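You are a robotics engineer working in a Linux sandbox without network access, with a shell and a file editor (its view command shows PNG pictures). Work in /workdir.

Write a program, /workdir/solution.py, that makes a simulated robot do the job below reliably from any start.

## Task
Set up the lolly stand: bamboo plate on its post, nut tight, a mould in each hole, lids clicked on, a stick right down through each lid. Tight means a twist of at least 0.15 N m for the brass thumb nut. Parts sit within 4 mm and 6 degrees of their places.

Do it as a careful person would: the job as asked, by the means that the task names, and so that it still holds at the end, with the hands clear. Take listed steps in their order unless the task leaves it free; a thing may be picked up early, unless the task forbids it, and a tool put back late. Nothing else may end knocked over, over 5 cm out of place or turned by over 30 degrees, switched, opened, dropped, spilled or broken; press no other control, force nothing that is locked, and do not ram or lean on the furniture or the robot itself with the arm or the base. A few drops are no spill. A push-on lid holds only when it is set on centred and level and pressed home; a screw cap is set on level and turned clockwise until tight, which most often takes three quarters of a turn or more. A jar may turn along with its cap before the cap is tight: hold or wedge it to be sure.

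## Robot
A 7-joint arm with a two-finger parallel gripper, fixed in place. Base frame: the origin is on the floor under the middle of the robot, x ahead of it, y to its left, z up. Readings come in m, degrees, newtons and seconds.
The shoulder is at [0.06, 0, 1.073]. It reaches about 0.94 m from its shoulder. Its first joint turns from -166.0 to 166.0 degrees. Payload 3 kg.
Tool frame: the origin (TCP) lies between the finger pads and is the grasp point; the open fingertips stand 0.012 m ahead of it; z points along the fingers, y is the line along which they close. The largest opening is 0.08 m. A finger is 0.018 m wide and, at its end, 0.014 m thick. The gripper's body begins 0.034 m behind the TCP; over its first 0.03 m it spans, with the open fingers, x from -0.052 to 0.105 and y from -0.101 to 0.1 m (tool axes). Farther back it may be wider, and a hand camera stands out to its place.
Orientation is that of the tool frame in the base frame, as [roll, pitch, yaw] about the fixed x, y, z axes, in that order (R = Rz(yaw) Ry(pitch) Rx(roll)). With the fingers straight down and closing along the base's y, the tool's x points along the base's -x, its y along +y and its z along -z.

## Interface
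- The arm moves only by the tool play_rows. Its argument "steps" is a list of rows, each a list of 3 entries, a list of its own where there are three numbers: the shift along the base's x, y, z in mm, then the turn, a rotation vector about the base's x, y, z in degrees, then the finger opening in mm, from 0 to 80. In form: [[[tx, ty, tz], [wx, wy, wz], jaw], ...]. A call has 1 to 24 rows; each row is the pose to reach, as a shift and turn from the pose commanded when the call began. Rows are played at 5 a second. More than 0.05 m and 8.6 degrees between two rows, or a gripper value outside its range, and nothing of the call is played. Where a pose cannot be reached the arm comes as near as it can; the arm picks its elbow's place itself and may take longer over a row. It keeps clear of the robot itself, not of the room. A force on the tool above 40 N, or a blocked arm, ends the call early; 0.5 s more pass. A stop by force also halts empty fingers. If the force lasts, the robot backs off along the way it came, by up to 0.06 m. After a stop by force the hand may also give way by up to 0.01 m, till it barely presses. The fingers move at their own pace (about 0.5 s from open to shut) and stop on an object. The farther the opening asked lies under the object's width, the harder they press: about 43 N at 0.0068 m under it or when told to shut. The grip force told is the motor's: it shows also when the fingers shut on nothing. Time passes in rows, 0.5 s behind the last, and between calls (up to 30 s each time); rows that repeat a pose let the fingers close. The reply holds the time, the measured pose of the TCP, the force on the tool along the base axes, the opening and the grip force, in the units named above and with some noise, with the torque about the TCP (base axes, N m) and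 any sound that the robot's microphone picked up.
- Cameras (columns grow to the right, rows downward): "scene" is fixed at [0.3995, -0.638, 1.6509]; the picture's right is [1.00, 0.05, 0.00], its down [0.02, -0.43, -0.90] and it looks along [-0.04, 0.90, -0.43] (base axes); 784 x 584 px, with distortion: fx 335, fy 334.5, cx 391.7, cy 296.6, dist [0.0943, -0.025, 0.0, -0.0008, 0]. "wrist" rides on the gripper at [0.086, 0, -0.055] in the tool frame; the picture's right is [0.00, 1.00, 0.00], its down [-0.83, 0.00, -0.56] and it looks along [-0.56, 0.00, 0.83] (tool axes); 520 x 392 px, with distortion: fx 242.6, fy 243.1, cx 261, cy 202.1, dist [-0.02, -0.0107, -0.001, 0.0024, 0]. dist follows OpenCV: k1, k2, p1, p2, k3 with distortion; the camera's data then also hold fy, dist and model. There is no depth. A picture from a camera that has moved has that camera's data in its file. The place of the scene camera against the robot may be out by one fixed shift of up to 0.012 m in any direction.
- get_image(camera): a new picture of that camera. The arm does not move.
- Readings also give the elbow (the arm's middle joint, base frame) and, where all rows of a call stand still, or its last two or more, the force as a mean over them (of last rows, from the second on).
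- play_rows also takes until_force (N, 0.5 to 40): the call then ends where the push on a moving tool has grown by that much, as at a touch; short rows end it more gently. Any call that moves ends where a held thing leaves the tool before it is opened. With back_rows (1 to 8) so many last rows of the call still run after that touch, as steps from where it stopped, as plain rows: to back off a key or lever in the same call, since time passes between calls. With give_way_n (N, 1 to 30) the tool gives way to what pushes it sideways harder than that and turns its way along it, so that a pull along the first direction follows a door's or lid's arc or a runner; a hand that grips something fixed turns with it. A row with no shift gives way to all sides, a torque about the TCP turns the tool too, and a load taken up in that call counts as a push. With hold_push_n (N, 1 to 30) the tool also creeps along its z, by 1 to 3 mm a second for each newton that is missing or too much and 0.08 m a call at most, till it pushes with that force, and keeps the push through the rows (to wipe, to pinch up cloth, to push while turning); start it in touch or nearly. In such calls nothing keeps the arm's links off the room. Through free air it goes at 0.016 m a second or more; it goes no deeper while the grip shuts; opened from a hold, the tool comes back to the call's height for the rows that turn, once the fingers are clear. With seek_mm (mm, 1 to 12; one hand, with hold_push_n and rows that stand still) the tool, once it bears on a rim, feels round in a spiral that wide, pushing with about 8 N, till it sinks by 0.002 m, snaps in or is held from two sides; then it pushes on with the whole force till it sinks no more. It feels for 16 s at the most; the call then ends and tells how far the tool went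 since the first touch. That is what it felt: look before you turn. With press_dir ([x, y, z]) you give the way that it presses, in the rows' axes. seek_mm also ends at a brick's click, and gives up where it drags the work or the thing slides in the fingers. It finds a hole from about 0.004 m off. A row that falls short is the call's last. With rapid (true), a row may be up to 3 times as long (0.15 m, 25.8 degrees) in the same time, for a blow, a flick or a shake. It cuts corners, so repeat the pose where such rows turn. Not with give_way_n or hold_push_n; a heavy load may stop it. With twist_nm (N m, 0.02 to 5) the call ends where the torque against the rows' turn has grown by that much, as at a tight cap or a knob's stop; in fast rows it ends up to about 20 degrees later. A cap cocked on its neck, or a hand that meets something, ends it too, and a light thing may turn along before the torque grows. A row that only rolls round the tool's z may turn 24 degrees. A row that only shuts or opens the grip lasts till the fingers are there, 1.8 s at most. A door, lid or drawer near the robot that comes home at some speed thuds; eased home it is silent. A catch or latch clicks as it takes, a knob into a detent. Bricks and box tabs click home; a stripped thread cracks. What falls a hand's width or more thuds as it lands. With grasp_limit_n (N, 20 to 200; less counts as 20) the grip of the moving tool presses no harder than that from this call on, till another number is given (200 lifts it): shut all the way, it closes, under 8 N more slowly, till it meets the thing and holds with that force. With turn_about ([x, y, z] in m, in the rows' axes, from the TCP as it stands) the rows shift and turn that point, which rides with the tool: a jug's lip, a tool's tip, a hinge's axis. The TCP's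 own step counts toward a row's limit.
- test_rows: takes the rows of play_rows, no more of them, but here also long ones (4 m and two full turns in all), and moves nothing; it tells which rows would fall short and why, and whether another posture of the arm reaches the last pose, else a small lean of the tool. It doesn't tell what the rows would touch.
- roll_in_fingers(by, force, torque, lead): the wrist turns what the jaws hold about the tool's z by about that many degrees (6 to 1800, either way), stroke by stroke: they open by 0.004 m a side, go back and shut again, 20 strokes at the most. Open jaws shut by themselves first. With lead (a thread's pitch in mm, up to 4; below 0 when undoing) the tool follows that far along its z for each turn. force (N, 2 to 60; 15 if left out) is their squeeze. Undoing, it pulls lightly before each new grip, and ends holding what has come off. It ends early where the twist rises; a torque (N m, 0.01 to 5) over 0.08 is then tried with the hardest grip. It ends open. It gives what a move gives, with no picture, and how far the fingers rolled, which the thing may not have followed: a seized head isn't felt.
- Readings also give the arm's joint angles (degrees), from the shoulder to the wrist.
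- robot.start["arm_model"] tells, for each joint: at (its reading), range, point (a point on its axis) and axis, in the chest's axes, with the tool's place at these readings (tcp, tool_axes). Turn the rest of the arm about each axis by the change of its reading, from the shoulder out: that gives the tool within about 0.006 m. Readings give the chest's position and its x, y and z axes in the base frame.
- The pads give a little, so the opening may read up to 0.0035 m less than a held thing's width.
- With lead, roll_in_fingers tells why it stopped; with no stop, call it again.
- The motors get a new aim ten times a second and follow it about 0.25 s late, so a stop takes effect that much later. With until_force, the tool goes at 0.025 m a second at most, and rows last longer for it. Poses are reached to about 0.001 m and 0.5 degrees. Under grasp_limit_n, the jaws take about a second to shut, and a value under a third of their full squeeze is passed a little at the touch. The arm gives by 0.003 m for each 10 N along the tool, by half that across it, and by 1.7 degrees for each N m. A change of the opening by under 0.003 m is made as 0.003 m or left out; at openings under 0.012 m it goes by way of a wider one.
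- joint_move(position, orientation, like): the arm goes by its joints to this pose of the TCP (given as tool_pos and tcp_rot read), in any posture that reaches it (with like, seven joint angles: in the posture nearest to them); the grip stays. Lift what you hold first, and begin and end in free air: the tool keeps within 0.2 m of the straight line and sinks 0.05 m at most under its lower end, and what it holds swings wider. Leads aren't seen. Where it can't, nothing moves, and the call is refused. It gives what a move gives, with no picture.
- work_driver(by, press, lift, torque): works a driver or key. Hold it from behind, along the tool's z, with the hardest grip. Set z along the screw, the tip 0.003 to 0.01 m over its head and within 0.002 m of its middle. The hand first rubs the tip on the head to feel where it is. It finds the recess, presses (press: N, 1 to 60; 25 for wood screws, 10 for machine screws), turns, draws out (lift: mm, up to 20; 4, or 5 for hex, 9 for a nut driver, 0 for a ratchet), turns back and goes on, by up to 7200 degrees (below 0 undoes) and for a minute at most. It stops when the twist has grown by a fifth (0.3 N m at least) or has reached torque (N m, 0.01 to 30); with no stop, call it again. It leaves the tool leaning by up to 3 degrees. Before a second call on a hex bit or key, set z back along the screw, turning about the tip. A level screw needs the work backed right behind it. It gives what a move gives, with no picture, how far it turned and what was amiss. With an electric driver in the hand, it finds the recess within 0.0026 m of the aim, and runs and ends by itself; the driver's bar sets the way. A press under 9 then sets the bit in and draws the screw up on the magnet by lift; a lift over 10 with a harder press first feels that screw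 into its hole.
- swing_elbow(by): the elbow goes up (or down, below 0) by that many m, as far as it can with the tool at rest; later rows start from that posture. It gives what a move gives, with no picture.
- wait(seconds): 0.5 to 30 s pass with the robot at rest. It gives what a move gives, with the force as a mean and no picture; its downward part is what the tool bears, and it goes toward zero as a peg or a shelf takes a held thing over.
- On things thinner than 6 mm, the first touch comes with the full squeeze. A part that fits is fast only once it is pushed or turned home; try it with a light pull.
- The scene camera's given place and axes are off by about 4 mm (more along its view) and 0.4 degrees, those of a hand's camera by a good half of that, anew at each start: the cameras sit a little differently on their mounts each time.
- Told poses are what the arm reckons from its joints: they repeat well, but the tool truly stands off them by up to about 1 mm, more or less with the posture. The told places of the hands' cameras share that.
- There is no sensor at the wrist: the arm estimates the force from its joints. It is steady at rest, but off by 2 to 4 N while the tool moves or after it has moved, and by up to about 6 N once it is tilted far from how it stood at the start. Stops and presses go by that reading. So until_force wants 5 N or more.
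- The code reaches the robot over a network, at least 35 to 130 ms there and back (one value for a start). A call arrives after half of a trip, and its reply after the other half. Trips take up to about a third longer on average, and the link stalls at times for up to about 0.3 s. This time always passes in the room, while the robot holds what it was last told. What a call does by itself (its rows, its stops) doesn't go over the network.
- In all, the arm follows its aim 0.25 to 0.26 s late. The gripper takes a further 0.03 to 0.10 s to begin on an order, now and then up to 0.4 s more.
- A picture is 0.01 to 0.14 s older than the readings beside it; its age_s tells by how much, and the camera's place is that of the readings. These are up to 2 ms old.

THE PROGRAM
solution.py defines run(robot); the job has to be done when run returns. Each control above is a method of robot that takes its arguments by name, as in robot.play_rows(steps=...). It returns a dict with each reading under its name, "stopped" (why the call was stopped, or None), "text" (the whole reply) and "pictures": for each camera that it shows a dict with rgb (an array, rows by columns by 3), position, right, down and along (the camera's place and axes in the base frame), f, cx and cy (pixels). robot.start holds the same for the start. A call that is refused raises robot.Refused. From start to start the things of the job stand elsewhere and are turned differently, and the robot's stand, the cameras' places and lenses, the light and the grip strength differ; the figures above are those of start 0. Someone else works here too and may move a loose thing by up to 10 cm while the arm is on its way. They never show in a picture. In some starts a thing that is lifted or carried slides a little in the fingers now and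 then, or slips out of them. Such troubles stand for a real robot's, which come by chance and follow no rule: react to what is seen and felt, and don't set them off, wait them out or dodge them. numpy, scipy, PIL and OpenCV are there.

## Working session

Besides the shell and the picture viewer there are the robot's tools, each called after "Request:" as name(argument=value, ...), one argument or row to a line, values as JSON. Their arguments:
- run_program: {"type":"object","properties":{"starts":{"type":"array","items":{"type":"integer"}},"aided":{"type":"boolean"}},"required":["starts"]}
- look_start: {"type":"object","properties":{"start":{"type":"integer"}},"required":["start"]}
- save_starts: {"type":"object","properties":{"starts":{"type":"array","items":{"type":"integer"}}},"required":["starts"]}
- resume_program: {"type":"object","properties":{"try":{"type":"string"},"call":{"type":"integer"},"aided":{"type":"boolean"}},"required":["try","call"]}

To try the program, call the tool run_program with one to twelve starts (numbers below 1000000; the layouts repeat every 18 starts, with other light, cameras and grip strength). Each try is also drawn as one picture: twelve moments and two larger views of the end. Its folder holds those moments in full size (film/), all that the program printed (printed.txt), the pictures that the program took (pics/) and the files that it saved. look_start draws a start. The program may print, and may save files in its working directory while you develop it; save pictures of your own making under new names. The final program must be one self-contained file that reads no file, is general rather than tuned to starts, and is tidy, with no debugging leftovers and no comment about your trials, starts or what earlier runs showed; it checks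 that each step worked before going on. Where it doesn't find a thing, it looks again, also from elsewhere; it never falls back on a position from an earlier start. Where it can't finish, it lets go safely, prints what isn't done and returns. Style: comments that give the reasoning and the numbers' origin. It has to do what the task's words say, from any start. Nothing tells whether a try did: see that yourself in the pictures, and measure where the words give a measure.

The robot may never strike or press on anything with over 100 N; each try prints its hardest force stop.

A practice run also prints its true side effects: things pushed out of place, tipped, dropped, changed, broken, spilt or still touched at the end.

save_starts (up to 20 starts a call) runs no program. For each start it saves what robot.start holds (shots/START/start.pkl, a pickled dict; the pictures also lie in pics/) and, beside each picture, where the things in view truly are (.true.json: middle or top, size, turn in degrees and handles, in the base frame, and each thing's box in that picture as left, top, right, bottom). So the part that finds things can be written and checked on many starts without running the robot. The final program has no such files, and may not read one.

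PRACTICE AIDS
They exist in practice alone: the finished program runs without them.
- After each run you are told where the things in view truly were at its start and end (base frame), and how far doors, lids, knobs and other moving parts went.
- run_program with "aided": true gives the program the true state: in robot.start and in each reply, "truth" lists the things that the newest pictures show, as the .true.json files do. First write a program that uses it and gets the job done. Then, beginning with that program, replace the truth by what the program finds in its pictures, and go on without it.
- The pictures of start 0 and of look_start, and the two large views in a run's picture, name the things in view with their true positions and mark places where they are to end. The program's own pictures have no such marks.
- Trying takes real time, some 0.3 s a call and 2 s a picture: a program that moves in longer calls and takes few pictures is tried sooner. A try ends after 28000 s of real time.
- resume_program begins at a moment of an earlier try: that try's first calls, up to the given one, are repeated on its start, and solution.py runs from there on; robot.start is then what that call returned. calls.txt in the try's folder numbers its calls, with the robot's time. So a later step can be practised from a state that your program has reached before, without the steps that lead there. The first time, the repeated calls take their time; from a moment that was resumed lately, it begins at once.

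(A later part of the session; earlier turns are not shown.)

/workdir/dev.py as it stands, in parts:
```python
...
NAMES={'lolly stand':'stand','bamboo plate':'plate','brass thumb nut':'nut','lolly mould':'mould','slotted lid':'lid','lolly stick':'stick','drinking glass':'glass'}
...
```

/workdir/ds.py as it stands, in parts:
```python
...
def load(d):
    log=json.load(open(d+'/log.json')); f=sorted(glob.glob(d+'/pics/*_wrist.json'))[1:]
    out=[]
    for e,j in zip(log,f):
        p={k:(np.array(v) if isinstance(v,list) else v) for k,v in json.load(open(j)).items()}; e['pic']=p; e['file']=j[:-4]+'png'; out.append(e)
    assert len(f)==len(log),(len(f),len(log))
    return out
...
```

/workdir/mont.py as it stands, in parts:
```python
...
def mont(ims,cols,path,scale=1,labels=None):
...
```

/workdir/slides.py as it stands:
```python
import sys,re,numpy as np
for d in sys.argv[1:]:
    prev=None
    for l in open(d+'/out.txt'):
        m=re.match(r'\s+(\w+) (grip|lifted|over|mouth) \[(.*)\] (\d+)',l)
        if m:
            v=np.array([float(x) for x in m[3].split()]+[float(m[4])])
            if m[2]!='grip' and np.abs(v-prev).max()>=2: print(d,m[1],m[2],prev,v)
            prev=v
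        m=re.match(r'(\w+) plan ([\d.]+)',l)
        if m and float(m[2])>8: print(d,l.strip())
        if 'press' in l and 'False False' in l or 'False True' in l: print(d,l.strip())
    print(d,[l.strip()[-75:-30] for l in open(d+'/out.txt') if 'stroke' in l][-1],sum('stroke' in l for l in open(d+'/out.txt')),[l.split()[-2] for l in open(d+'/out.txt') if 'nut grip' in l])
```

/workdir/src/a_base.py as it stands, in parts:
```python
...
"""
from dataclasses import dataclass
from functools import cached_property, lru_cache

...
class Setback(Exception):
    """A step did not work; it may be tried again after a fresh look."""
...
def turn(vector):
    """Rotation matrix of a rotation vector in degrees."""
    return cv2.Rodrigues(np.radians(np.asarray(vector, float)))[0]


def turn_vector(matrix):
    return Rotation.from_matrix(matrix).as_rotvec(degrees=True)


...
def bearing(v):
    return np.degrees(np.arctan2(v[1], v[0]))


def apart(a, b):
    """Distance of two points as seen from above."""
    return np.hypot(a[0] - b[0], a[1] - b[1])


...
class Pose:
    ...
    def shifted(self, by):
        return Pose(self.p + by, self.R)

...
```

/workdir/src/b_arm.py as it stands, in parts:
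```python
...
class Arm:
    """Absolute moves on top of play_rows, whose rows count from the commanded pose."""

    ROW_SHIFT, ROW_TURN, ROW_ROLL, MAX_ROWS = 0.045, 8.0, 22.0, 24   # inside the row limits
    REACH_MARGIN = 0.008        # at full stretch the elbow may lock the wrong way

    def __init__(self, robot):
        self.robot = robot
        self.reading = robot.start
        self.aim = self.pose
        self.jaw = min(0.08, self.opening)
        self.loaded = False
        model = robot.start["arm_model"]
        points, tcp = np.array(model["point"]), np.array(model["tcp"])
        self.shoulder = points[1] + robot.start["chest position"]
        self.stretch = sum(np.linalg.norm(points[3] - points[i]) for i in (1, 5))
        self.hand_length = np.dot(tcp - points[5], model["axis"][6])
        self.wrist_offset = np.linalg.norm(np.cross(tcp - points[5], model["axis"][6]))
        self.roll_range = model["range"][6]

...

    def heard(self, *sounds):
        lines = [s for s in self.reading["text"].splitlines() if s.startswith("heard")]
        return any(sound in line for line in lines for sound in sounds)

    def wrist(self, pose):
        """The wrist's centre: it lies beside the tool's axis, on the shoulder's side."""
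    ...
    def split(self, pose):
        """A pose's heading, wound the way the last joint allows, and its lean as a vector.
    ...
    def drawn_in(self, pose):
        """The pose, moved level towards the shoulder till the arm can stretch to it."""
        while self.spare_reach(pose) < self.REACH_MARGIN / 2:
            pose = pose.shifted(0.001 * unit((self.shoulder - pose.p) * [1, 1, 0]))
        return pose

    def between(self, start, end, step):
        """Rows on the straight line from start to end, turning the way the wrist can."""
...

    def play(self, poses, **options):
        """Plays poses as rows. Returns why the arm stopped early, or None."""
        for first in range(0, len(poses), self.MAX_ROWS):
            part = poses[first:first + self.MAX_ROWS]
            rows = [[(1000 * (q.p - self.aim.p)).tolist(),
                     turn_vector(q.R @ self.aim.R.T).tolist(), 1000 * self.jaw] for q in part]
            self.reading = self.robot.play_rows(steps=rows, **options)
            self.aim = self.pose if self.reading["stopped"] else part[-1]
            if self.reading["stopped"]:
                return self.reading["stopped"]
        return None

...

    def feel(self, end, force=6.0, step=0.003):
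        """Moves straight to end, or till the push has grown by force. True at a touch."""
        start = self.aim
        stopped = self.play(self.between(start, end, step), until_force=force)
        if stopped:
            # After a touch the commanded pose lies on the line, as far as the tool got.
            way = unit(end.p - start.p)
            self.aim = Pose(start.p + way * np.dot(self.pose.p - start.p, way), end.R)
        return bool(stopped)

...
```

View /workdir/start0/pics/000_scene.png

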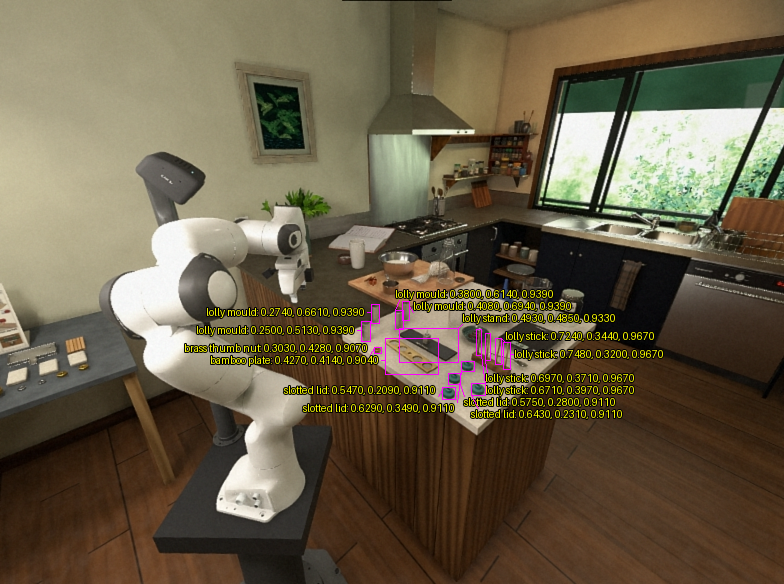

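```bash
cd /workdir && ls runs runs/009_start1 runs/010_start0 && cat mont.py t5.py t6.py t7.py t8.py t9.py && head -c 5000 runs/009_start1/out.txt
```

```text
runs:
002_start0
003_start0
004_start0
005_start0
006_start0
007_start5
008_start5
009_start1
009_start10
009_start15
009_start17
009_start2
009_start3
010_start0
010_start11
010_start12
010_start13
010_start14
010_start16
010_start4
010_start5
010_start6
010_start7
010_start8
010_start9

runs/009_start1:
calls.txt
film
film.png
log.json
out.txt
pics
printed.txt
solution.py

runs/010_start0:
calls.txt
film
film.png
log.json
out.txt
pics
printed.txt
rows.txt
solution.py
import sys,cv2,numpy as np
def mont(ims,cols,path,scale=1,labels=None):
    ims=[cv2.resize(np.ascontiguousarray(i),None,fx=scale,fy=scale,interpolation=cv2.INTER_CUBIC) for i in ims]
    ims=[i if i.ndim==3 else np.dstack([i]*3) for i in ims]
    h=max(i.shape[0] for i in ims); w=max(i.shape[1] for i in ims)
    ims=[cv2.copyMakeBorder(i,0,h-i.shape[0],0,w-i.shape[1],0) for i in ims]
    for k,i in enumerate(ims): cv2.putText(i,str(labels[k] if labels else k),(3,15),0,0.5,(255,0,255),1)
    while len(ims)%cols: ims.append(np.zeros_like(ims[0]))
    cv2.imwrite(path,np.vstack([np.hstack(ims[i:i+cols]) for i in range(0,len(ims),cols)])[:,:,::-1])
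from dev import *
import dev,time
cv2.setNumThreads(1)
dev.FOUND=0.4
for d in sorted(glob.glob('runs/010*'))[int(sys.argv[1])::2]:
    L=ds.load(d)
    if len(L)<20: continue
    eye=Eye(); V=[view(e,eye) for e in L]; pl=truth(L[5],'plate')[0]
    out=d[5:]
    def rep(F,kind):
        T=[q for e in L for q in truth(e,kind)]
        return ' '.join('%.2f/%.0f'%(f.support,1000*min([np.linalg.norm(f.middle-Thing(kind,q).middle) for q in T]+[.999])) for f in F)
    if len(sys.argv)<3: out+='\n  first '+' | '.join(rep(find(STANDING['plate'],[v],v.hand.p,.6)[:2],'plate') for v in V[:4])
    t=Thing('plate',pl)
    for k in range(2): t=fit(t,V[4:8],FLAT,eye=eye)
    c=pl.p+.12*unit(pl.p*[1,1,0]); B=[]
    for kind in list(STANDING):
        F=find(STANDING[kind],V[8:16],c,.48,B); out+='\n  '+kind+' '+rep(F[:SHAPES[kind].count+2],kind)
        if kind!='glass': B+=[b for f in F[:SHAPES[kind].count] for b in f.blocks]
    t0=time.time(); F=find_sticks(V[8:16],c,.48,B); out+='\n  stick %.0fs '%(time.time()-t0)+rep(F,'stick')
    T=truth(L[-1],'stick'); F=find_sticks(V[16:],np.mean([q.p for q in T],0),.2,B); out+='\n  near '+rep(F,'stick')+' yaw '+' '.join('%.0f,%.1f'%(wrap(f.pose.yaw-T[0].yaw,180),f.pose.lean) for f in F[:4])
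    print(out.replace('\n ',' |'),flush=True)
from dev import *
import dev
dev.FOUND=0.45
ims=[]
for d in ['runs/010_start12','runs/010_start13']:
    L=ds.load(d); eye=Eye(); V=[view(e,eye) for e in L]; pl=truth(L[5],'plate')[0]; t=Thing('plate',pl)
    for k in range(2): t=fit(t,V[4:8],FLAT,eye=eye)
    c=pl.p+.12*unit(pl.p*[1,1,0]); B=t.blocks+Thing('nut',[q for e in L for q in truth(e,'nut')][0]).blocks
    for VV,cc,r,show in ((V[8:16],c,.48,(0,7)),(V[16:],np.mean([q.p for q in truth(L[-1],'stick')],0),.2,(0,2))):
        P=thin_wood(VV,cc,r); F=find_sticks(VV,cc,r,B); print(len(P))
        for i in show:
            v=VV[i]; im=np.clip(v.rgb*190,0,255).astype(np.uint8)
            for p in v.project(P[::3]): cv2.circle(im,tuple(np.int32(p.round())),0,(0,200,0))
            for f in F: cv2.line(im,*[tuple(np.int32(p)) for p in v.project(f.pose([[0,0,0],[0,0,.125]]))],(255,0,0))
            ims.append(im)
mont(ims,4,'v/m.png',.92)
from dev import *
import dev
cv2.setNumThreads(1)
dev.FOUND=0.4
for d in sorted(glob.glob('runs/010*')):
    L=ds.load(d)
    if len(L)<20: continue
    eye=Eye(); V=[view(e,eye) for e in L]; pl=truth(L[5],'plate')[0]; t=Thing('plate',pl)
    for k in range(2): t=fit(t,V[4:8],FLAT,eye=eye)
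    c=np.mean([q.p for q in truth(L[-1],'stick')],0)
    print(d[5:],' '.join('%.2f/%.0f'%(f.support,1000*apart(f.pose.p,c)) for f in find(STANDING['rack'],V[8:16],pl.p+.12*unit(pl.p*[1,1,0]),.48)),end=' | ')
from dev import *
cv2.setNumThreads(1)
res={}
for d in RUNS:
    L=ds.load(d); eye,t,V=calibrated(L)
    for e in L:
        w=e['tag'].split()
        if len(w)<2 or w[1] not in('grip','lifted','over','mouth'): continue
        kind=w[0]; v=view(e,eye); T=truth(e,kind)
        if not T or e['opening']<.001: continue
        q=min(T,key=lambda q:np.linalg.norm(q.p+[0,0,{'stick':.117,'mould':.069}.get(kind,.01)]-v.hand.p))
        if w[1]=='grip': nom=v.hand.inverse()@q; 
        F=freedom([.003,.001,.003],[.5,float(sys.argv[1]),.5 if kind=='plate' else 0],v.hand.R)
        if kind=='stick': F=freedom([0,.001,.003],[1,0,0],q.R)
        f=fit(Thing(kind,v.hand@nom),[v],F,(),14,True); r=v.hand.inverse()@f.pose; tr=v.hand.inverse()@q
        if w[1]=='grip': ref=r; res.setdefault(kind+' abs',[]).append(np.r_[(r.p-tr.p)*1000,turn_vector(r.R@tr.R.T),f.support]); continue
        x=np.r_[(r.p-ref.p)*1000,turn_vector(r.R@ref.R.T),f.support]; y=(tr.p-nom.p)*1000
        if np.abs(y).max()>1.6 or np.abs(x[:3]).max()>1.5: print(d[9:],e['tag'],x,y)
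        else: res.setdefault(kind,[]).append(x)
for k,v in res.items(): v=np.array(v); print(k,len(v),'mean',v.mean(0),'sd',v.std(0),'minsup',np.sort(v[:,6])[:2])
from dev import *
D=[]
for d in RUNS:
    L=ds.load(d); eye,t,V=calibrated(L)
    for e in L:
        if e['tag'].startswith('nut') and truth(e,'nut'): D.append((e['tag'].split()[1],view(e,eye),truth(e,'nut')[0]))
for r,z0,z1,rt,rh in [(13,4,14,12,3.3),(13.2,4,13.6,12,3.3),(13.2,4,13.8,11.8,3.5),(13.1,3.8,13.8,12,3.4)]:
    SHAPES['nut'].contours=[Contour(lathed((.008,0),(r/1e3,z0/1e3),(r/1e3,z1/1e3),(rt/1e3,.015)),'brass'),Contour(circle(rh/1e3,.015),'dark',1,'mark')]
    res={}
    for tag,v,q in D:
        hand=tag in('grip','lifted','over','mouth')
        f=fit(Thing('nut',q),[v],freedom([.003,.001,.003],axes=v.hand.R) if hand else FLAT,(),8,hand)
        res.setdefault('hand' if hand else tag,[]).append(np.r_[v.hand.R.T@(f.pose.p-q.p)*1000,f.support])
    print(r,z0,z1,rt,rh,*[(k,np.mean(v,0),np.std(v,0)[0].round(2)) for k,v in res.items()])
plate plan 0.3 139.0 135.0 [0. 0. 0.] [0.    0.    0.014]
   plate grip [ 0. -0. 10.] 0 0.0534 33.1 27.9
   plate lifted [ 1. -0. 10.] 0 0.0534 32.8 29.2
   plate over [ 0. -0. 10.] 0 0.0534 33.4 31.4
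   plate mouth [ 1.  0. 10.] 0 0.0534 32.6 32.7
   down [0.1 0.4 0.2] stopped in row 9: the force on the tool changed by as much a
   placed [ 1.  0. -0.] 0
nut plan 0.4 26.0 20.0 [0. 0. 0.] [0.    0.    0.014]
   nut grip [-0.  0.  5.] 0 0.0258 33.3 46.6
   nut lifted [0. 0. 6.] 0 0.0258 33.2 47.9
   nut over [0. 0. 6.] 0 0.0258 33.0 51.1
   nut mouth [ 0. -0.  6.] 0 0.0258 32.6 52.2
   down [0.1 0.  5.2] stopped in row 5: the force on the tool changed by as much a
   stroke 2 85.9 [0.3241, 0.5587, 0.9729] [-180.0, -0.1, 156.5] [-1.4, 0.4, 4.6] None
   stroke 12 86.2 [0.3241, 0.5589, 0.9726] [-179.8, -0.1, 156.0] [-2.3, 0.7, 0.9] None
   stroke 12 87.0 [0.3237, 0.559, 0.9715] [179.9, -0.1, 155.8] [-1.2, 0.4, 1.3] None
   stroke 12 86.8 [0.324, 0.5589, 0.9709] [180.0, 0.1, 155.9] [-0.6, -0.2, 2.8] None
   stroke 12 86.5 [0.3239, 0.5589, 0.9703] [-179.9, -0.1, 156.0] [-0.2, 0.3, 1.4] None
   stroke 12 86.5 [0.3237, 0.5588, 0.9696] [-179.8, 0.1, 155.8] [-0.8, -2.8, 1.9] None
   stroke 12 86.5 [0.3241, 0.5587, 0.9691] [180.0, 0.2, 156.0] [-1.7, 1.9, 1.5] None
   stroke 12 86.2 [0.3244, 0.5587, 0.9684] [-179.9, 0.1, 156.0] [-1.4, 1.3, 1.2] None
   stroke 12 86.8 [0.3239, 0.5587, 0.9676] [179.9, 0.1, 156.0] [-0.3, -1.6, 2.5] None
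   stroke 12 -133.4 [0.3245, 0.5588, 0.9683] [-179.9, 0.0, 23.3] [1.0, 0.4, 0.9] stopped in row 3: the torque grew by the amount asked; the commanded p
   placed [ 0.   0.  -0.5] 0
mould plan 1.6 206.0 205.0 [-0. 10.  0.] [0.    0.    0.069]
   mould grip [-5. -0. 30.] 0 0.034 33.7 171.1
   mould lifted [-6. -1. 30.] 0 0.034 32.8 172.6
   mould over [-6. -0. 30.] 0 0.034 33.6 174.9
   mould mouth [-6.  0. 29.] 0 0.034 32.4 176.0
   down [-0.  -0.1  0.5] stopped in row 15: the force on the tool changed by as much 
   placed [-1.2 -0.8 -0. ] 0
mould plan 0.1 201.0 170.0 [0. 0. 0.] [0.    0.    0.069]
   mould grip [-0. -1. 30.] 0 0.034 33.1 188.3
SETBACK mould a move ended early (stopped in row 4: the held thing left the tool; the commanded pose is now the measured one) 189.7 [0.1942, 0.68, 1.0871] 0.0 ['ft_force: [-1.8, 0.8, 1.4]', 'joint angles: [56.2, 29.1, 30.0, 79.3, -14.5, 75.5, -114.2]', "joints allow a turn about the tool's z of: [240.0, -100.0]", 'stopped in row 4: the held thing left the tool; the commanded pose is now the measured one']
   NOW [([0.145, 0.576, 0.939], 0), ([0.107, 0.682, 0.939], 0), ([0.257, 0.624, 0.949], 0), ([0.178, 0.602, 0.917], 90)]
mould plan 0.1 97.0 105.0 [0. 0. 0.] [0.    0.    0.069]
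   mould grip [-1. -0. 30.] 0 0.0346 32.9 210.7
   mould lifted [-0. -0. 30.] 0 0.0346 32.6 212.2
   mould over [-1.  0. 30.] 0 0.0346 32.5 214.8
   mould mouth [-1.  0. 30.] 0 0.0346 33.4 215.9
   down [-0.1  0.2 -0. ] stopped in row 15: the force on the tool changed by as much 
   placed [-0.3  0.3 -0. ] 0
mould plan 0.0 111.0 110.0 [0. 0. 0.] [0.    0.    0.069]
   mould grip [-0. -0. 30.] 0 0.034 33.0 228.8
   mould lifted [-0. -1. 30.] 0 0.034 33.0 230.4
   mould over [-0.  0. 30.] 0 0.034 33.2 233.5
   mould mouth [ 0.  0. 30.] 0 0.034 32.8 234.7
   down [-0.3 -0.1 13.8] stopped in row 12: the force on the tool changed by as much 
   SEEK [-0.3 -1.1 -0.2] ['chest position: [-0.0, -0.0001, 1.073]', 'chest axes: [[1.0, 0.0, 0.0], [0.0, 1.0, -0.0001], [0.0, 0.0001, 1.0]]']
SETBACK mould the arm fell short of its aim 258.8 [0.3536, 0.5265, 1.0153] 0.0454 ['ft_force: [-0.8, 0.5, 2.1]', 'joint angles: [46.0, 13.0, 15.7, 110.6, -3.9, 57.2, -46.5]', "joints allow a turn about the tool's z of: [170.0, -190.0]"]
   NOW [([0.294, 0.589, 0.949], 0), ([0.354, 0.528, 0.949], 0), ([0.257, 0.624, 0.949], 0), ([0.192, 0.603, 0.917], 90)]
SETBACK mould none free 270.8 [0.0633, 0.6177, 1.1699] 0.08 ['ft_force: [0.4, -0.1, 2.8]', 'mean force: [-0.2, -0.11, 2.62]', 'joint angles: [70.5, 21.7, 25.0, 74.7, -7.8, 97.8, 5.0]', "joints allow a turn about the tool's z of: [120.0, -230.0]"]
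   NOW [([0.294, 0.589, 0.949], 0), ([0.354, 0.528, 0.949], 0), ([0.257, 0.624, 0.949], 0), ([0.192, 0.603, 0.917], 90)]
SETBACK mould none free 283.6 [0.0633, 0.6178, 1.17] 0.08 ['ft_force: [0.8, -1.0, 1.5]', 'mean force: [0.12, -0.55, 1.54]', 'joint angles: [71.0, 21.6, 24.3, 74.6, -7.6, 97.9, 4.9]', "joints allow a turn about the tool's z of: [120.0, -230.0]"]
   NOW [([0.294, 0.589, 0.949], 0), ([0.354, 0.528, 0.949], 0), ([0.257, 0.624, 0.949], 0), ([0.192, 0.603, 0.917], 90)]
SETBACK mould none free 296.4 [0.0631, 0.6172, 1.1696] 0.08 ['ft_force: [0.7, 0.9, 0.5]', 'mean force: [0.13, 0.69, 0.14]', 'joint angles: [70.7, 21.5, 24.6, 74.8, -7.6, 97.8, 5.0]', "joints allow a turn about the tool's z of: [120.0, -220.0]"]
   NOW [([0.294, 0.589, 0.949], 0), ([0.354, 0.528, 0.949], 0), ([0.257, 0.624, 0.949], 0), ([0.192, 0.603, 0.917], 90)]
lid plan 0.3 67.0 -5.0 [0. 0. 0.] [0.    0.    0.014]
   lid grip [-0
```

```bash
cd /workdir && cat > t10.py <<'E'
from dev import *
L=ds.load('runs/009_start1'); 
print([(i,e['tag']) for i,e in enumerate(L)])
E
python t10.py; python - <<'E'
import sys; sys.path.insert(0,'/workdir')
import os; os.chdir('/workdir')
from dev import *
L=ds.load('runs/009_start1')
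idx=[2,8,12,13,19,20,25,32,33]
idx+= [i for i,e in enumerate(L) if e['tag']=='lid over'][:1]+[i for i,e in enumerate(L) if e['tag']=='stick pre'][:1]+[i for i,e in enumerate(L) if e['tag']=='stick over'][:1]
mont([ds.rgb(L[i]) for i in idx],4,'v/m.png',.9,[str(i)+L[i]['tag'] for i in idx])
E
```

```text
[(0, 'start'), (1, 'survey'), (2, 'survey'), (3, 'survey'), (4, 'calib'), (5, 'calib'), (6, 'calib'), (7, 'plate pre'), (8, 'plate grip'), (9, 'plate lifted'), (10, 'plate over'), (11, 'plate mouth'), (12, 'plate placed'), (13, 'nut pre'), (14, 'nut grip'), (15, 'nut lifted'), (16, 'nut over'), (17, 'nut mouth'), (18, 'nut placed'), (19, 'mould pre'), (20, 'mould grip'), (21, 'mould lifted'), (22, 'mould over'), (23, 'mould mouth'), (24, 'mould placed'), (25, 'mould pre'), (26, 'mould grip'), (27, 'setback'), (28, 'survey'), (29, 'survey'), (30, 'survey'), (31, 'mould pre'), (32, 'mould grip'), (33, 'mould lifted'), (34, 'mould over'), (35, 'mould mouth'), (36, 'mould placed'), (37, 'mould pre'), (38, 'mould grip'), (39, 'mould lifted'), (40, 'mould over'), (41, 'mould mouth'), (42, 'setback'), (43, 'survey'), (44, 'survey'), (45, 'survey'), (46, 'setback'), (47, 'survey'), (48, 'survey'), (49, 'survey'), (50, 'setback'), (51, 'survey'), (52, 'survey'), (53, 'survey'), (54, 'setback'), (55, 'survey'), (56, 'survey'), (57, 'survey'), (58, 'lid pre'), (59, 'lid grip'), (60, 'lid lifted'), (61, 'lid over'), (62, 'lid mouth'), (63, 'lid placed'), (64, 'lid pre'), (65, 'lid grip'), (66, 'lid lifted'), (67, 'lid over'), (68, 'lid mouth'), (69, 'lid placed'), (70, 'lid pre'), (71, 'lid grip'), (72, 'lid lifted'), (73, 'lid over'), (74, 'lid mouth'), (75, 'lid placed'), (76, 'lid pre'), (77, 'lid grip'), (78, 'lid lifted'), (79, 'lid over'), (80, 'lid mouth'), (81, 'lid placed'),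 (82, 'stick pre'), (83, 'stick grip'), (84, 'stick lifted'), (85, 'stick over'), (86, 'stick mouth'), (87, 'stick placed'), (88, 'stick pre'), (89, 'stick grip'), (90, 'stick lifted'), (91, 'stick over'), (92, 'stick mouth'), (93, 'stick placed'), (94, 'stick pre'), (95, 'stick grip'), (96, 'stick lifted'), (97, 'stick over'), (98, 'stick mouth'), (99, 'stick placed'), (100, 'stick pre'), (101, 'stick grip'), (102, 'stick lifted'), (103, 'stick over'), (104, 'stick mouth'), (105, 'stick placed'), (106, 'survey'), (107, 'survey'), (108, 'survey')]
```

View /workdir/v/m.png

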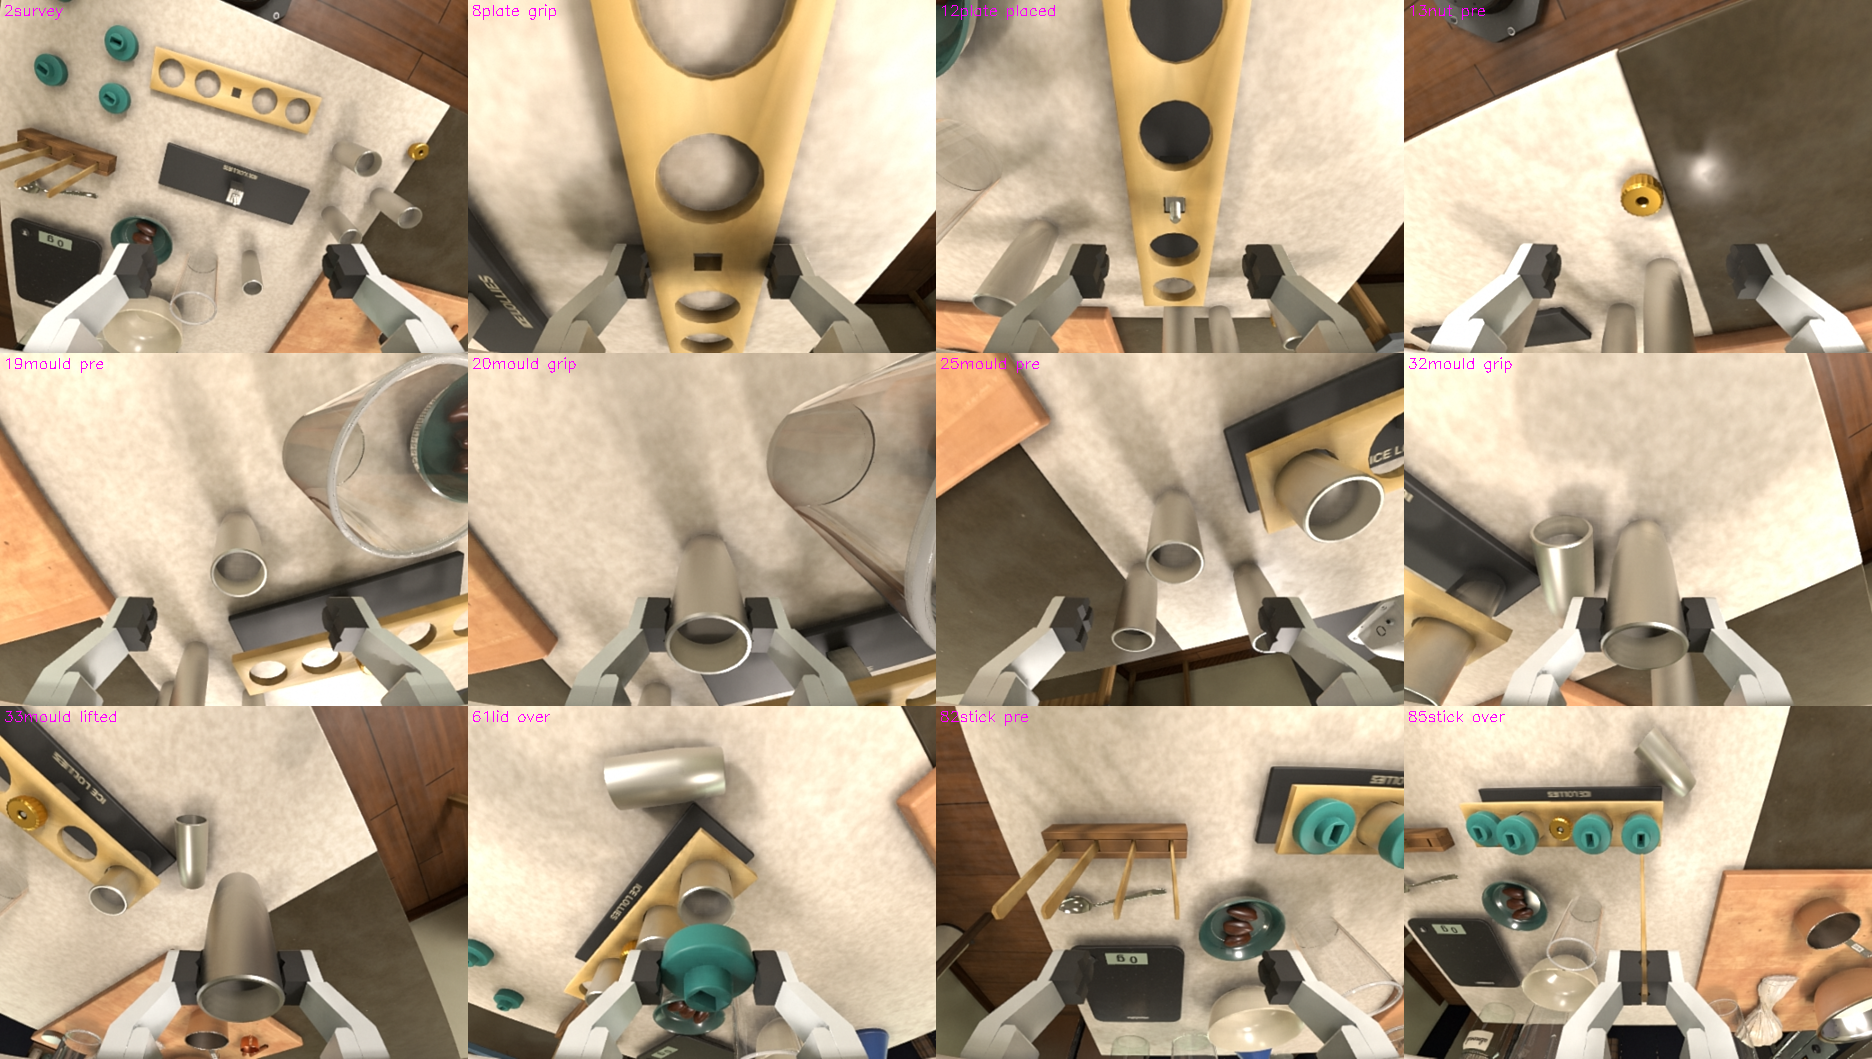

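```bash
cd /workdir && cat > t10.py <<'E'
from dev import *
import json
res={}
for s in range(18):
    T=[]
    for f in glob.glob(f'shots/{s}/**/*.true.json',recursive=True):
        d=json.load(open(f)); T+= d if isinstance(d,list) else d.get('things',d)
    for d in glob.glob(f'runs/0*_start{s}'):
        if os.path.exists(d+'/log.json'):
            try:
                for e in json.load(open(d+'/log.json'))[:(20 if '010' in d else 6)]: T+=e['truth']
            except Exception as x: pass
    if s==0: print(T[0])
    J=[t for t in T if NAMES.get(t['name']) not in (None,'glass')]
    best={}
    for t in T:
        if NAMES.get(t['name']) in (None,'glass'):
            j=min(J,key=lambda j:apart(j['centre'],t['centre'])); k=(round(apart(j['centre'],t['centre'])*1000),NAMES[j['name']])
            best[t['name']]=min(best.get(t['name'],(9999,)),k+(t.get('foot_top_z'),t.get('size')))
    for n,k in best.items(): res.setdefault(n,[]).append(k)
for n,v in res.items():
    v.sort()
    if v[0][0]<400: print(n,len(v),v[0][2:],[x[:2] for x in v[:7]])
E
python t10.py
```

```text
{'name': 'lolly stand', 'centre': [0.493, 0.485, 0.933], 'size': [0.244, 0.072, 0.067], 'yaw': -44.0, 'tilt': 0, 'foot_top_z': [0.9, 0.967], 'box': [259, 285, 358, 344]}
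teaspoon 18 ([0.9, 0.914], [0.14, 0.029, 0.014]) [(79, 'stick'), (79, 'stick'), (79, 'stick'), (80, 'stick'), (80, 'stick'), (80, 'stick'), (80, 'stick')]
dried date 18 ([0.903, 0.927], [0.04, 0.02, 0.017]) [(105, 'mould'), (131, 'stick'), (131, 'stick'), (131, 'stick'), (131, 'stick'), (131, 'stick'), (131, 'stick')]
steel measuring cup 11 ([0.92, 0.966], [0.172, 0.082, 0.046]) [(219, 'mould'), (247, 'mould'), (280, 'mould'), (280, 'mould'), (291, 'mould'), (292, 'mould'), (295, 'mould')]
drinking glass 15 ([0.9, 1.009], [0.072, 0.07, 0.109]) [(93, 'mould'), (115, 'mould'), (115, 'mould'), (116, 'mould'), (119, 'mould'), (119, 'mould'), (141, 'mould')]
```

```bash
cd /workdir && cat > t10.py <<'E'
from dev import *
ims=[];lab=[]
for d in sorted(glob.glob('runs/010*')):
    L=ds.load(d)
    if len(L)<20: continue
    ims.append(ds.rgb(L[13])); lab.append(d[9:])
mont(ims,4,'v/m.png',.85,lab)
E
python t10.py
```

```text
(no output)
```

View /workdir/v/m.png

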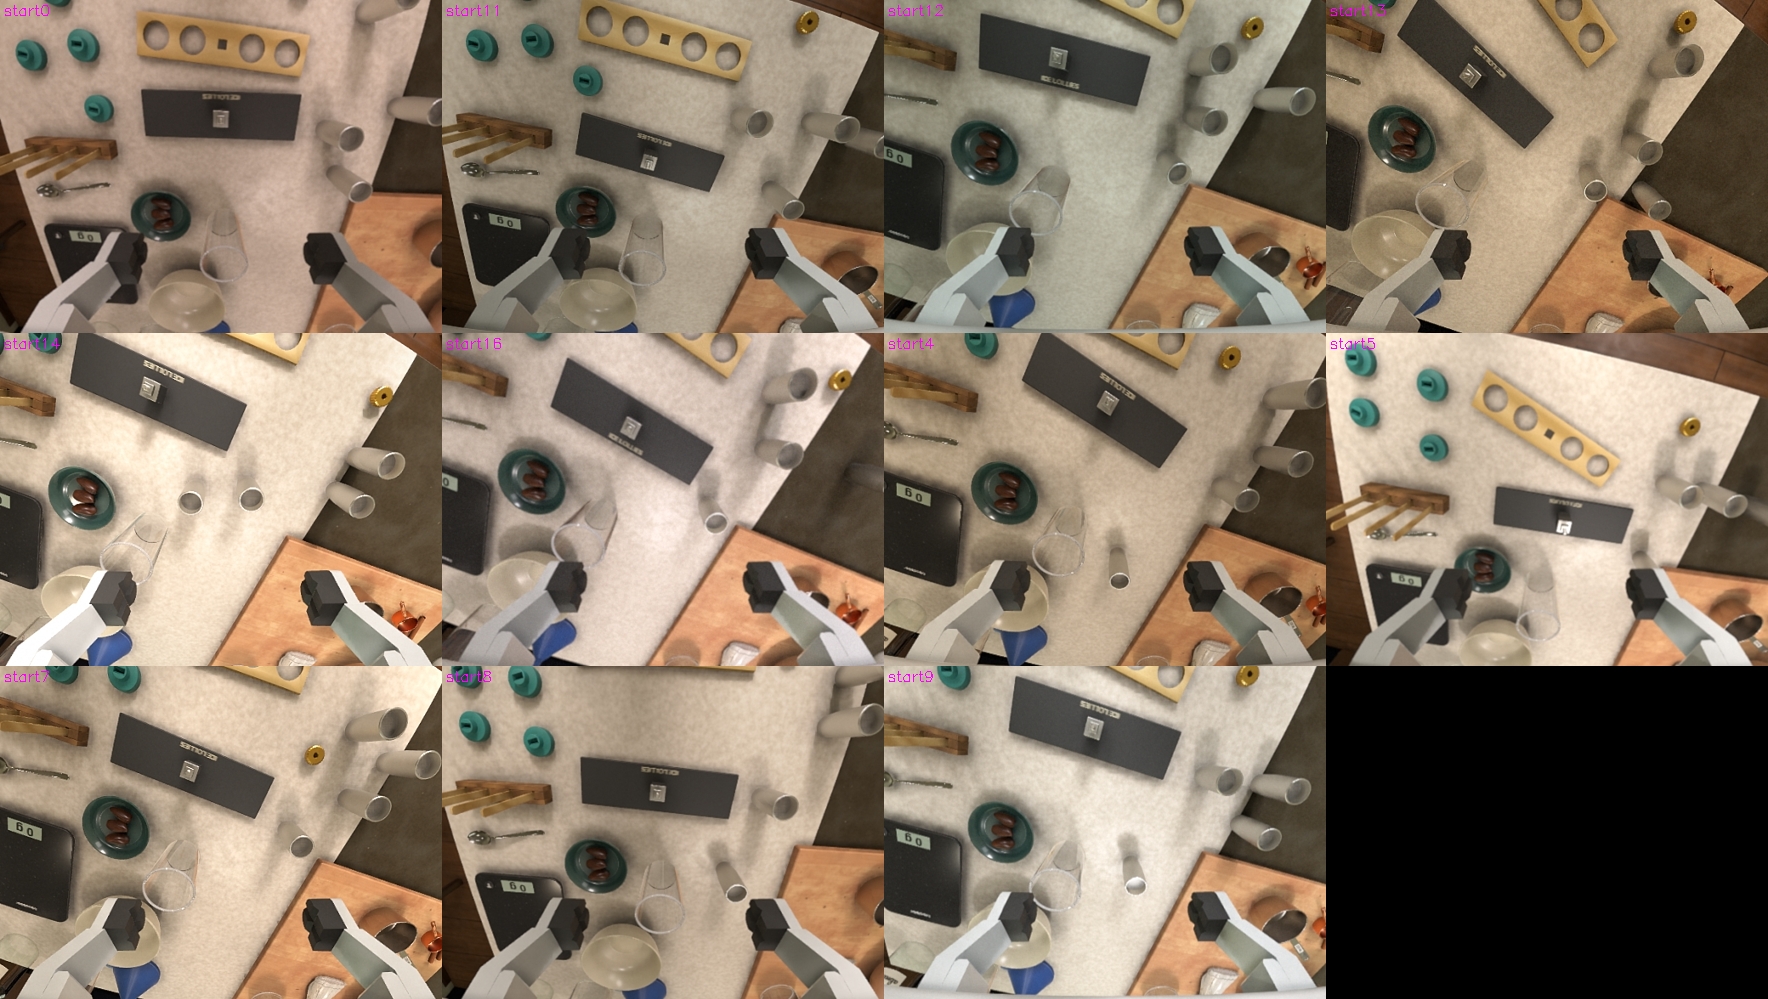

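```bash
cd /workdir && python - <<'E'
import re
p='src/b_arm.py'; s=open(p).read()
s=s.replace('''ROW_SHIFT, ROW_TURN, ROW_ROLL, MAX_ROWS = 0.045, 8.0, 22.0, 24   # inside the row limits
''','''ROW_SHIFT, ROW_TURN, ROW_ROLL = 0.045, 8.0, 22.0        # a little inside the row limits
    MAX_ROWS = 22               # so a call turns by under 180 degrees, where vectors wrap
''')
s=s.replace('''        self.loaded = False
''','''        self.sounds = ""
''')
s=s.replace('''    def heard(self, *sounds):
        lines = [s for s in self.reading["text"].splitlines() if s.startswith("heard")]
        return any(sound in line for line in lines for sound in sounds)

''','''    def note(self, reading, aim):
        """Takes in the reply to a move towards aim. Returns why it stopped early, or None."""
        self.reading = reading
        self.aim = self.pose if reading["stopped"] else aim
        self.sounds += "".join(s for s in reading["text"].splitlines() if s.startswith("heard"))
        return reading["stopped"]

''')
a=s.index('    def play(self'); b=s.index('    def feel(self')
s=s[:a]+'''    def rows(self, poses):
        return [[(1000 * (q.p - self.aim.p)).tolist(), turn_vector(q.R @ self.aim.R.T).tolist(),
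                 1000 * self.jaw] for q in poses]

    def play(self, poses, **options):
        """Plays poses as rows. Returns why the arm stopped early, or None."""
        for first in range(0, len(poses), self.MAX_ROWS):
            part = poses[first:first + self.MAX_ROWS]
            stopped = self.note(self.robot.play_rows(steps=self.rows(part), **options), part[-1])
            if stopped:
                return stopped
            if not options and np.linalg.norm(self.pose.p - self.aim.p) > 0.006:
                self.aim = self.pose        # a row fell short, and that ended the call
                raise Setback("the arm fell short of its aim")
        return None

    def move(self, *stations, step=ROW_SHIFT):
        """Moves through free air and makes sure that the tool arrived."""
        for _ in range(3):
            poses = []
            for start, end in zip((self.aim,) + stations, stations):
                poses += self.between(start, end, step) + [end]     # a repeat keeps corners sharp
            stopped = self.play([self.drawn_in(pose) for pose in poses])
            if stopped:
                raise Setback(f"a move ended early ({stopped})")
            miss = self.pose.p - self.aim.p
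            if np.linalg.norm(miss) < 0.0015:
                self.aim = self.aim.shifted(0.3 * miss)     # keeps small errors from adding up
                return
            self.aim, stations = self.pose, stations[-1:]
        raise Setback("the arm does not settle on its aim")

    def roll(self, angle, step=ROW_ROLL, **options):
        """Turns the tool clockwise about its own axis. Returns why it stopped early, or None."""
        axis, count = self.aim.R[:, 2], 1 + int(abs(angle) / step)
        rows = [[[0, 0, 0], (axis * angle * (k + 1) / count).tolist(), 1000 * self.jaw]
                for k in range(count)]
        return self.note(self.robot.play_rows(steps=rows, **options),
                         Pose(self.aim.p, turn(axis * angle) @ self.aim.R))

    def untwist(self):
        """With the upper arm upright, joints one and three can wind up against each other."""
        angles, pose = list(self.reading["joint angles"]), self.pose
        if abs(angles[2]) > 50:
            angles[0], angles[2], angles[4] = bearing(pose.p - self.shoulder), 0, 0
            angles[6] = angles[0] - self.split(pose)[0]
            with suppress(self.robot.Refused):
                self.note(self.robot.joint_move(
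                    position=self.reading["tool_pos"], orientation=self.reading["tcp_rot"],
                    like=[float(angle) for angle in angles]), pose)

'''+s[b:]
open(p,'w').write(s)
p='src/a_base.py'; s=open(p).read()
s=s.replace("from dataclasses import dataclass\n","from contextlib import suppress\nfrom dataclasses import dataclass, replace\n")
open(p,'w').write(s)
E
grep -n "fell\|short" -r runs/010_start6/rows.txt runs/010_start6/out.txt runs/010_start6/calls.txt | head; tail -5 runs/010_start6/rows.txt; tail -3 runs/010_start6/calls.txt; cat starts.txt | head -30; cat runs/009_start1/printed.txt | tail -40 | cut -c1-250
```

```text
runs/010_start6/out.txt:9:    raise Setback("the arm fell short of its aim")
runs/010_start6/out.txt:10:<run_path>.Setback: the arm fell short of its aim
14 play move {} 10 20.3 [0.3088, 0.4713, 1.06] [179.9, 0.1, 172.3] [2.0, 0.2, -1.6] 0.08 [126.3, -4.2, -63.2, 122.5, -4.5, 59.3, 73.2]  []
15 PIC 7 
16 play move {} 7 22.6 [0.4905, 0.3147, 1.1703] [-179.9, -11.9, -143.8] [-0.1, 0.4, -1.6] 0.08 [140.1, -16.9, -94.5, 98.1, -14.7, 92.6, 11.8]  []
17 PIC 8 
18 play move {} 7 24.6 [0.3139, 0.467, 1.1712] [-179.9, -11.8, -118.6] [2.7, 2.7, -1.4] 0.08 [164.1, -17.2, -93.1, 98.4, -15.0, 92.6, 12.2]  []
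16 22.6 s play_rows
17 22.6 s get_image
18 24.6 s play_rows
== 0 [0.0482, 0.3819, 1.1662] [-179.9, 0.0, -179.9] [0.0, 0.0001, 1.0731] [67.2, -34.5, 19.7, 135.6, 11.2, 77.6, 81.1] cam [ 0.3995 -0.638   1.6509] [-0.0415  0.9021 -0.4296] 335.0 (584, 784, 3) 242.6 (392, 520, 3) radial
    bamboo plate [0.427, 0.414, 0.904] [0.24, 0.054, 0.008] -49.0 0 [0.9, 0.908] {}
    brass thumb nut [0.303, 0.428, 0.907] [0.027, 0.027, 0.015] -86.0 0 [0.9, 0.915] {}
    lolly mould [0.25, 0.513, 0.939] [0.035, 0.035, 0.078] -85.0 0 [0.9, 0.978] {}
    lolly mould [0.274, 0.661, 0.939] [0.035, 0.035, 0.078] -71.0 0 [0.9, 0.978] {}
    lolly mould [0.38, 0.614, 0.939] [0.035, 0.035, 0.078] -54.0 0 [0.9, 0.978] {}
    lolly mould [0.408, 0.694, 0.939] [0.035, 0.035, 0.078] -12.0 0 [0.9, 0.978] {}
    lolly stand [0.493, 0.485, 0.933] [0.244, 0.072, 0.067] -44.0 0 [0.9, 0.967] {}
    lolly stick [0.748, 0.32, 0.967] [0.01, 0.003, 0.125] 45.0 1 [0.904, 1.029] {}
    lolly stick [0.724, 0.344, 0.967] [0.01, 0.003, 0.125] 45.0 1 [0.904, 1.029] {}
    lolly stick [0.697, 0.371, 0.967] [0.01, 0.003, 0.125] 45.0 1 [0.904, 1.029] {}
    lolly stick [0.671, 0.397, 0.967] [0.01, 0.003, 0.125] 45.0 1 [0.904, 1.029] {}
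    slotted lid [0.575, 0.28, 0.911] [0.042, 0.042, 0.022] -50.0 0 [0.9, 0.922] {}
    slotted lid [0.547, 0.209, 0.911] [0.042, 0.042, 0.022] -54.0 0 [0.9, 0.922] {}
    slotted lid [0.629, 0.349, 0.911] [0.042, 0.042, 0.022] -57.0 0 [0.9, 0.922] {}
    slotted lid [0.643, 0.231, 0.911] [0.042, 0.042, 0.022] -60.0 0 [0.9, 0.922] {}
== 1 [0.3356, 0.3293, 1.2497] [-180.0, 0.0, -180.0] [-0.0, -0.0002, 1.073] [44.6, -22.9, 4.3, 116.1, 1.7, 86.8, 48.5] cam [ 0.3949 -0.4892  1.6508] [-0.3853  0.8177 -0.4277] 395.8 (584, 784, 3) 242.6 (392, 520, 3) radial
    bamboo plate [0.26, 0.429, 0.904] [0.24, 0.054, 0.008] -41.0 0 [0.9, 0.908] {}
    brass thumb nut [0.036, 0.627, 0.907] [0.027, 0.027, 0.015] 36.0 0 [0.9, 0.915] {}
    dried date [0.501, 0.563, 0.915] [0.04, 0.02, 0.017] -50.0 10 [0.903, 0.927] {}
    lolly mould [0.145, 0.576, 0.939] [0.035, 0.035, 0.078] -83.0 0 [0.9, 0.978] {}
    lolly mould [0.107, 0.682, 0.939] [0.035, 0.035, 0.078] -29.0 0 [0.9, 0.978] {}
    lolly mould [0.362, 0.707, 0.939] [0.035, 0.035, 0.078] -44.0 0 [0.9, 0.978] {}
    lolly mould [0.194, 0.68, 0.939] [0.035, 0.035, 0.078] -119.0 0 [0.9, 0.978] {}
    lolly stand [0.324, 0.559, 0.933] [0.244, 0.072, 0.067] -45.0 0 [0.9, 0.967] {}
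    lolly stick [0.571, 0.355, 0.967] [0.01, 0.003, 0.125] 45.0 1 [0.904, 1.029] {}
    lolly stick [0.548, 0.379, 0.967] [0.01, 0.003, 0.125] 45.0 1 [0.904, 1.029] {}
    lolly stick [0.52, 0.406, 0.967] [0.01, 0.003, 0.125] 45.0 1 [0.904, 1.029] {}
    lolly stick [0.495, 0.432, 0.967] [0.01, 0.003, 0.125] 45.0 1 [0.904, 1.029] {}
    slotted lid [0.374, 0.307, 0.911] [0.042, 0.042, 0.022] -49.0 0 [0.9, 0.922] {}
```

```bash
cd /workdir && for d in runs/007_start5 runs/009*; do awk '/ plan /{k=$1} /down|press|SEEK/{ if(k=="lid"||k=="stick"||k=="nut") {sub(/stopped.*/,""); gsub(/ +/," "); printf "%s%s; ", substr(k,1,1),$0}} END{print ""}' $d/out.txt | cut -c1-700; done; python slides.py 2>/dev/null | head -20; grep -h -A1 "SETBACK" runs/009*/out.txt runs/007*/out.txt | grep -A1 "left the tool" | cut -c1-230
```

```text
n down [0.1 0. 5.2] ; l down [-0.6 0.6 0.9] ; l press [-0.2 0.6 -5.3] [-0.8, -4.9, 24.5] True False; l down [0.5 0.2 1.2] ; l press [ 0.1 0.9 -1.3] [-0.5, -3.9, 28.0] True False; l down [-0.1 0.3 1.2] ; l press [ 0.6 1. -0.4] [-2.9, -4.8, 29.1] True False; l down [-0.5 -0. -6.3] ; l press [ -0.1 0.7 -23.6] [-1.1, 1.6, 1.2] False False; s down [-0.5 0.5 0.3] ; s down [ 0.3 0.1 -0.1] ; s down [0. 0.6 0.1] ; s down [-0.1 0.2 -3.8] ; 
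n down [ 0.2 -0.4 6.1] ; l down [-0.3 0.5 1.1] ; l press [-0. 1.3 -2. ] [-2.0, -3.4, 23.9] True False; l down [0.3 0.5 0.6] ; l press [ 0.5 0.9 -1.5] [-1.1, -4.7, 25.3] True False; l down [-0.8 1. 1.8] ; l press [ 0.5 1.1 -4. ] [-2.4, -3.9, 19.6] True False; l down [-0.2 0.4 2.4] ; l press [-0.3 0.9 0.1] [-4.0, -4.8, 27.3] True False; 
n down [0.4 0.4 6. ] ; l down [-0.3 0.9 1.7] ; l press [ 0.1 1.3 -1.4] [-0.3, -4.8, 25.3] True False; l down [0.6 0.4 2. ] ; l press [0.9 1.9 0.1] [-0.9, -4.5, 27.1] True False; l down [0.2 0.4 2. ] ; l press [0.3 1. 0.7] [-2.9, -5.4, 28.7] True False; l down [0.5 0.3 1.3] ; l press [ 0.7 0.8 -0.5] [-4.8, -6.8, 26.3] True False; s down [ 0. -0. -0.3] ; s down [ 0.1 0.4 -0.6] ; s down [-0. 0.5 0.4] ; s down [-0.1 0. -0.2] ; 
n down [-0.3 0.1 6. ] ; l down [1. 0.1 1.1] ; l press [ 1.5 0.4 -0.9] [-2.6, -1.0, 26.3] True False; l down [0.3 0.2 2. ] ; l press [ 0.7 0.3 -0.7] [-3.7, -0.3, 27.0] True False; l down [0.6 0.2 1.4] ; l press [ 0.9 -0.1 0.2] [-5.9, -0.1, 29.7] True False; l down [ 0.3 0. -6.1] ; l press [ 0.1 0. -24.6] [-0.5, -0.5, 1.1] False False; s down [0.3 0.2 0.1] ; s down [ 0.6 0.4 -0. ] ; s down [-0.1 -0.1 0.2] ; s down [ 0.3 0.4 -4.8] ; 
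n down [-0.1 -0.4 6. ] ; l down [ 1.1 -0.2 1.1] ; l press [ 0.6 0.9 -0.9] [1.4, -1.6, 1.5] True True; l down [0.1 0.4 0.1] ; l press [ 0.1 0.6 -1.4] [-0.8, -1.4, 2.4] True True; l down [1.1 0.1 0.9] ; l press [ 1. 0.6 -1.1] [1.0, -0.5, 3.1] True True; l down [0.6 0.1 0.6] ; l press [ 1. 0.6 -1.3] [0.3, 0.1, 2.2] True True; s down [ 0.4 -0.3 0.2] ; s down [ 0.2 -0.3 -0.2] ; s down [ 0.3 -0.4 -0.1] ; s down [ 1.2 -0.8 -0.1] ; 
n down [0. 0.2 5.6] ; l down [ 0.4 -0.1 1. ] ; l press [ 1. 0. -0.3] [-1.1, 0.0, 5.0] True True; l down [ 0.7 -0.2 0.5] ; l press [ 0.9 0.3 -2.1] [-6.6, -2.1, 27.9] True False; l down [0.6 0.3 1.1] ; l press [ 0.6 0.4 -0.3] [-1.9, 0.7, 2.7] True True; l down [0.7 0.1 1. ] ; l press [ 0.9 0.5 -0.4] [-2.0, -1.4, 3.8] True True; s down [ 0.3 0.2 -0.5] ; s down [ 0.5 0.2 -0.1] ; 
SETBACK mould a move ended early (stopped in row 4: the held thing left the tool; the commanded pose is now the measured one) 189.7 [0.1942, 0.68, 1.0871] 0.0 ['ft_force: [-1.8, 0.8, 1.4]', 'joint angles: [56.2, 29.1, 30.0, 79.3, 
   NOW [([0.145, 0.576, 0.939], 0), ([0.107, 0.682, 0.939], 0), ([0.257, 0.624, 0.949], 0), ([0.178, 0.602, 0.917], 90)]
--
SETBACK nut a move ended early (stopped in row 3: the held thing left the tool; the commanded pose is now the measured one) 45.8 [0.1306, 0.6561, 1.0029] 0.0 ['ft_force: [-1.5, -0.6, -0.9]', 'joint angles: [61.0, 25.0, 26.5, 97.3,
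   NOW [([0.123, 0.65, 0.907], 0)]
--
SETBACK stick a move ended early (stopped in row 4: the held thing left the tool; the commanded pose is now the measured one) 359.3 [0.5645, 0.5018, 1.1372] 0.0 ['ft_force: [-0.6, 0.2, 0.4]', 'joint angles: [16.7, 26.3, 36.5, 80.6
   NOW [([0.642, 0.426, 0.967], 1), ([0.618, 0.449, 0.967], 1), ([0.592, 0.475, 0.967], 1), ([0.581, 0.488, 0.982], 19)]
--
SETBACK mould a move ended early (stopped in row 4: the held thing left the tool; the commanded pose is now the measured one) 205.4 [0.7392, 0.3172, 1.0893] 0.0 ['ft_force: [1.3, 0.2, 0.6]', 'joint angles: [13.0, 37.7, 22.1, 64.7,
   NOW [([0.724, 0.126, 0.949], 0), ([0.779, 0.389, 0.917], 90), ([0.722, 0.177, 0.949], 0), ([0.727, 0.041, 0.949], 0)]awk: fatal: cannot open file `runs/007_start5/out.txt' for reading: No such file or directory
grep: runs/007*/out.txt: No such file or directory
```

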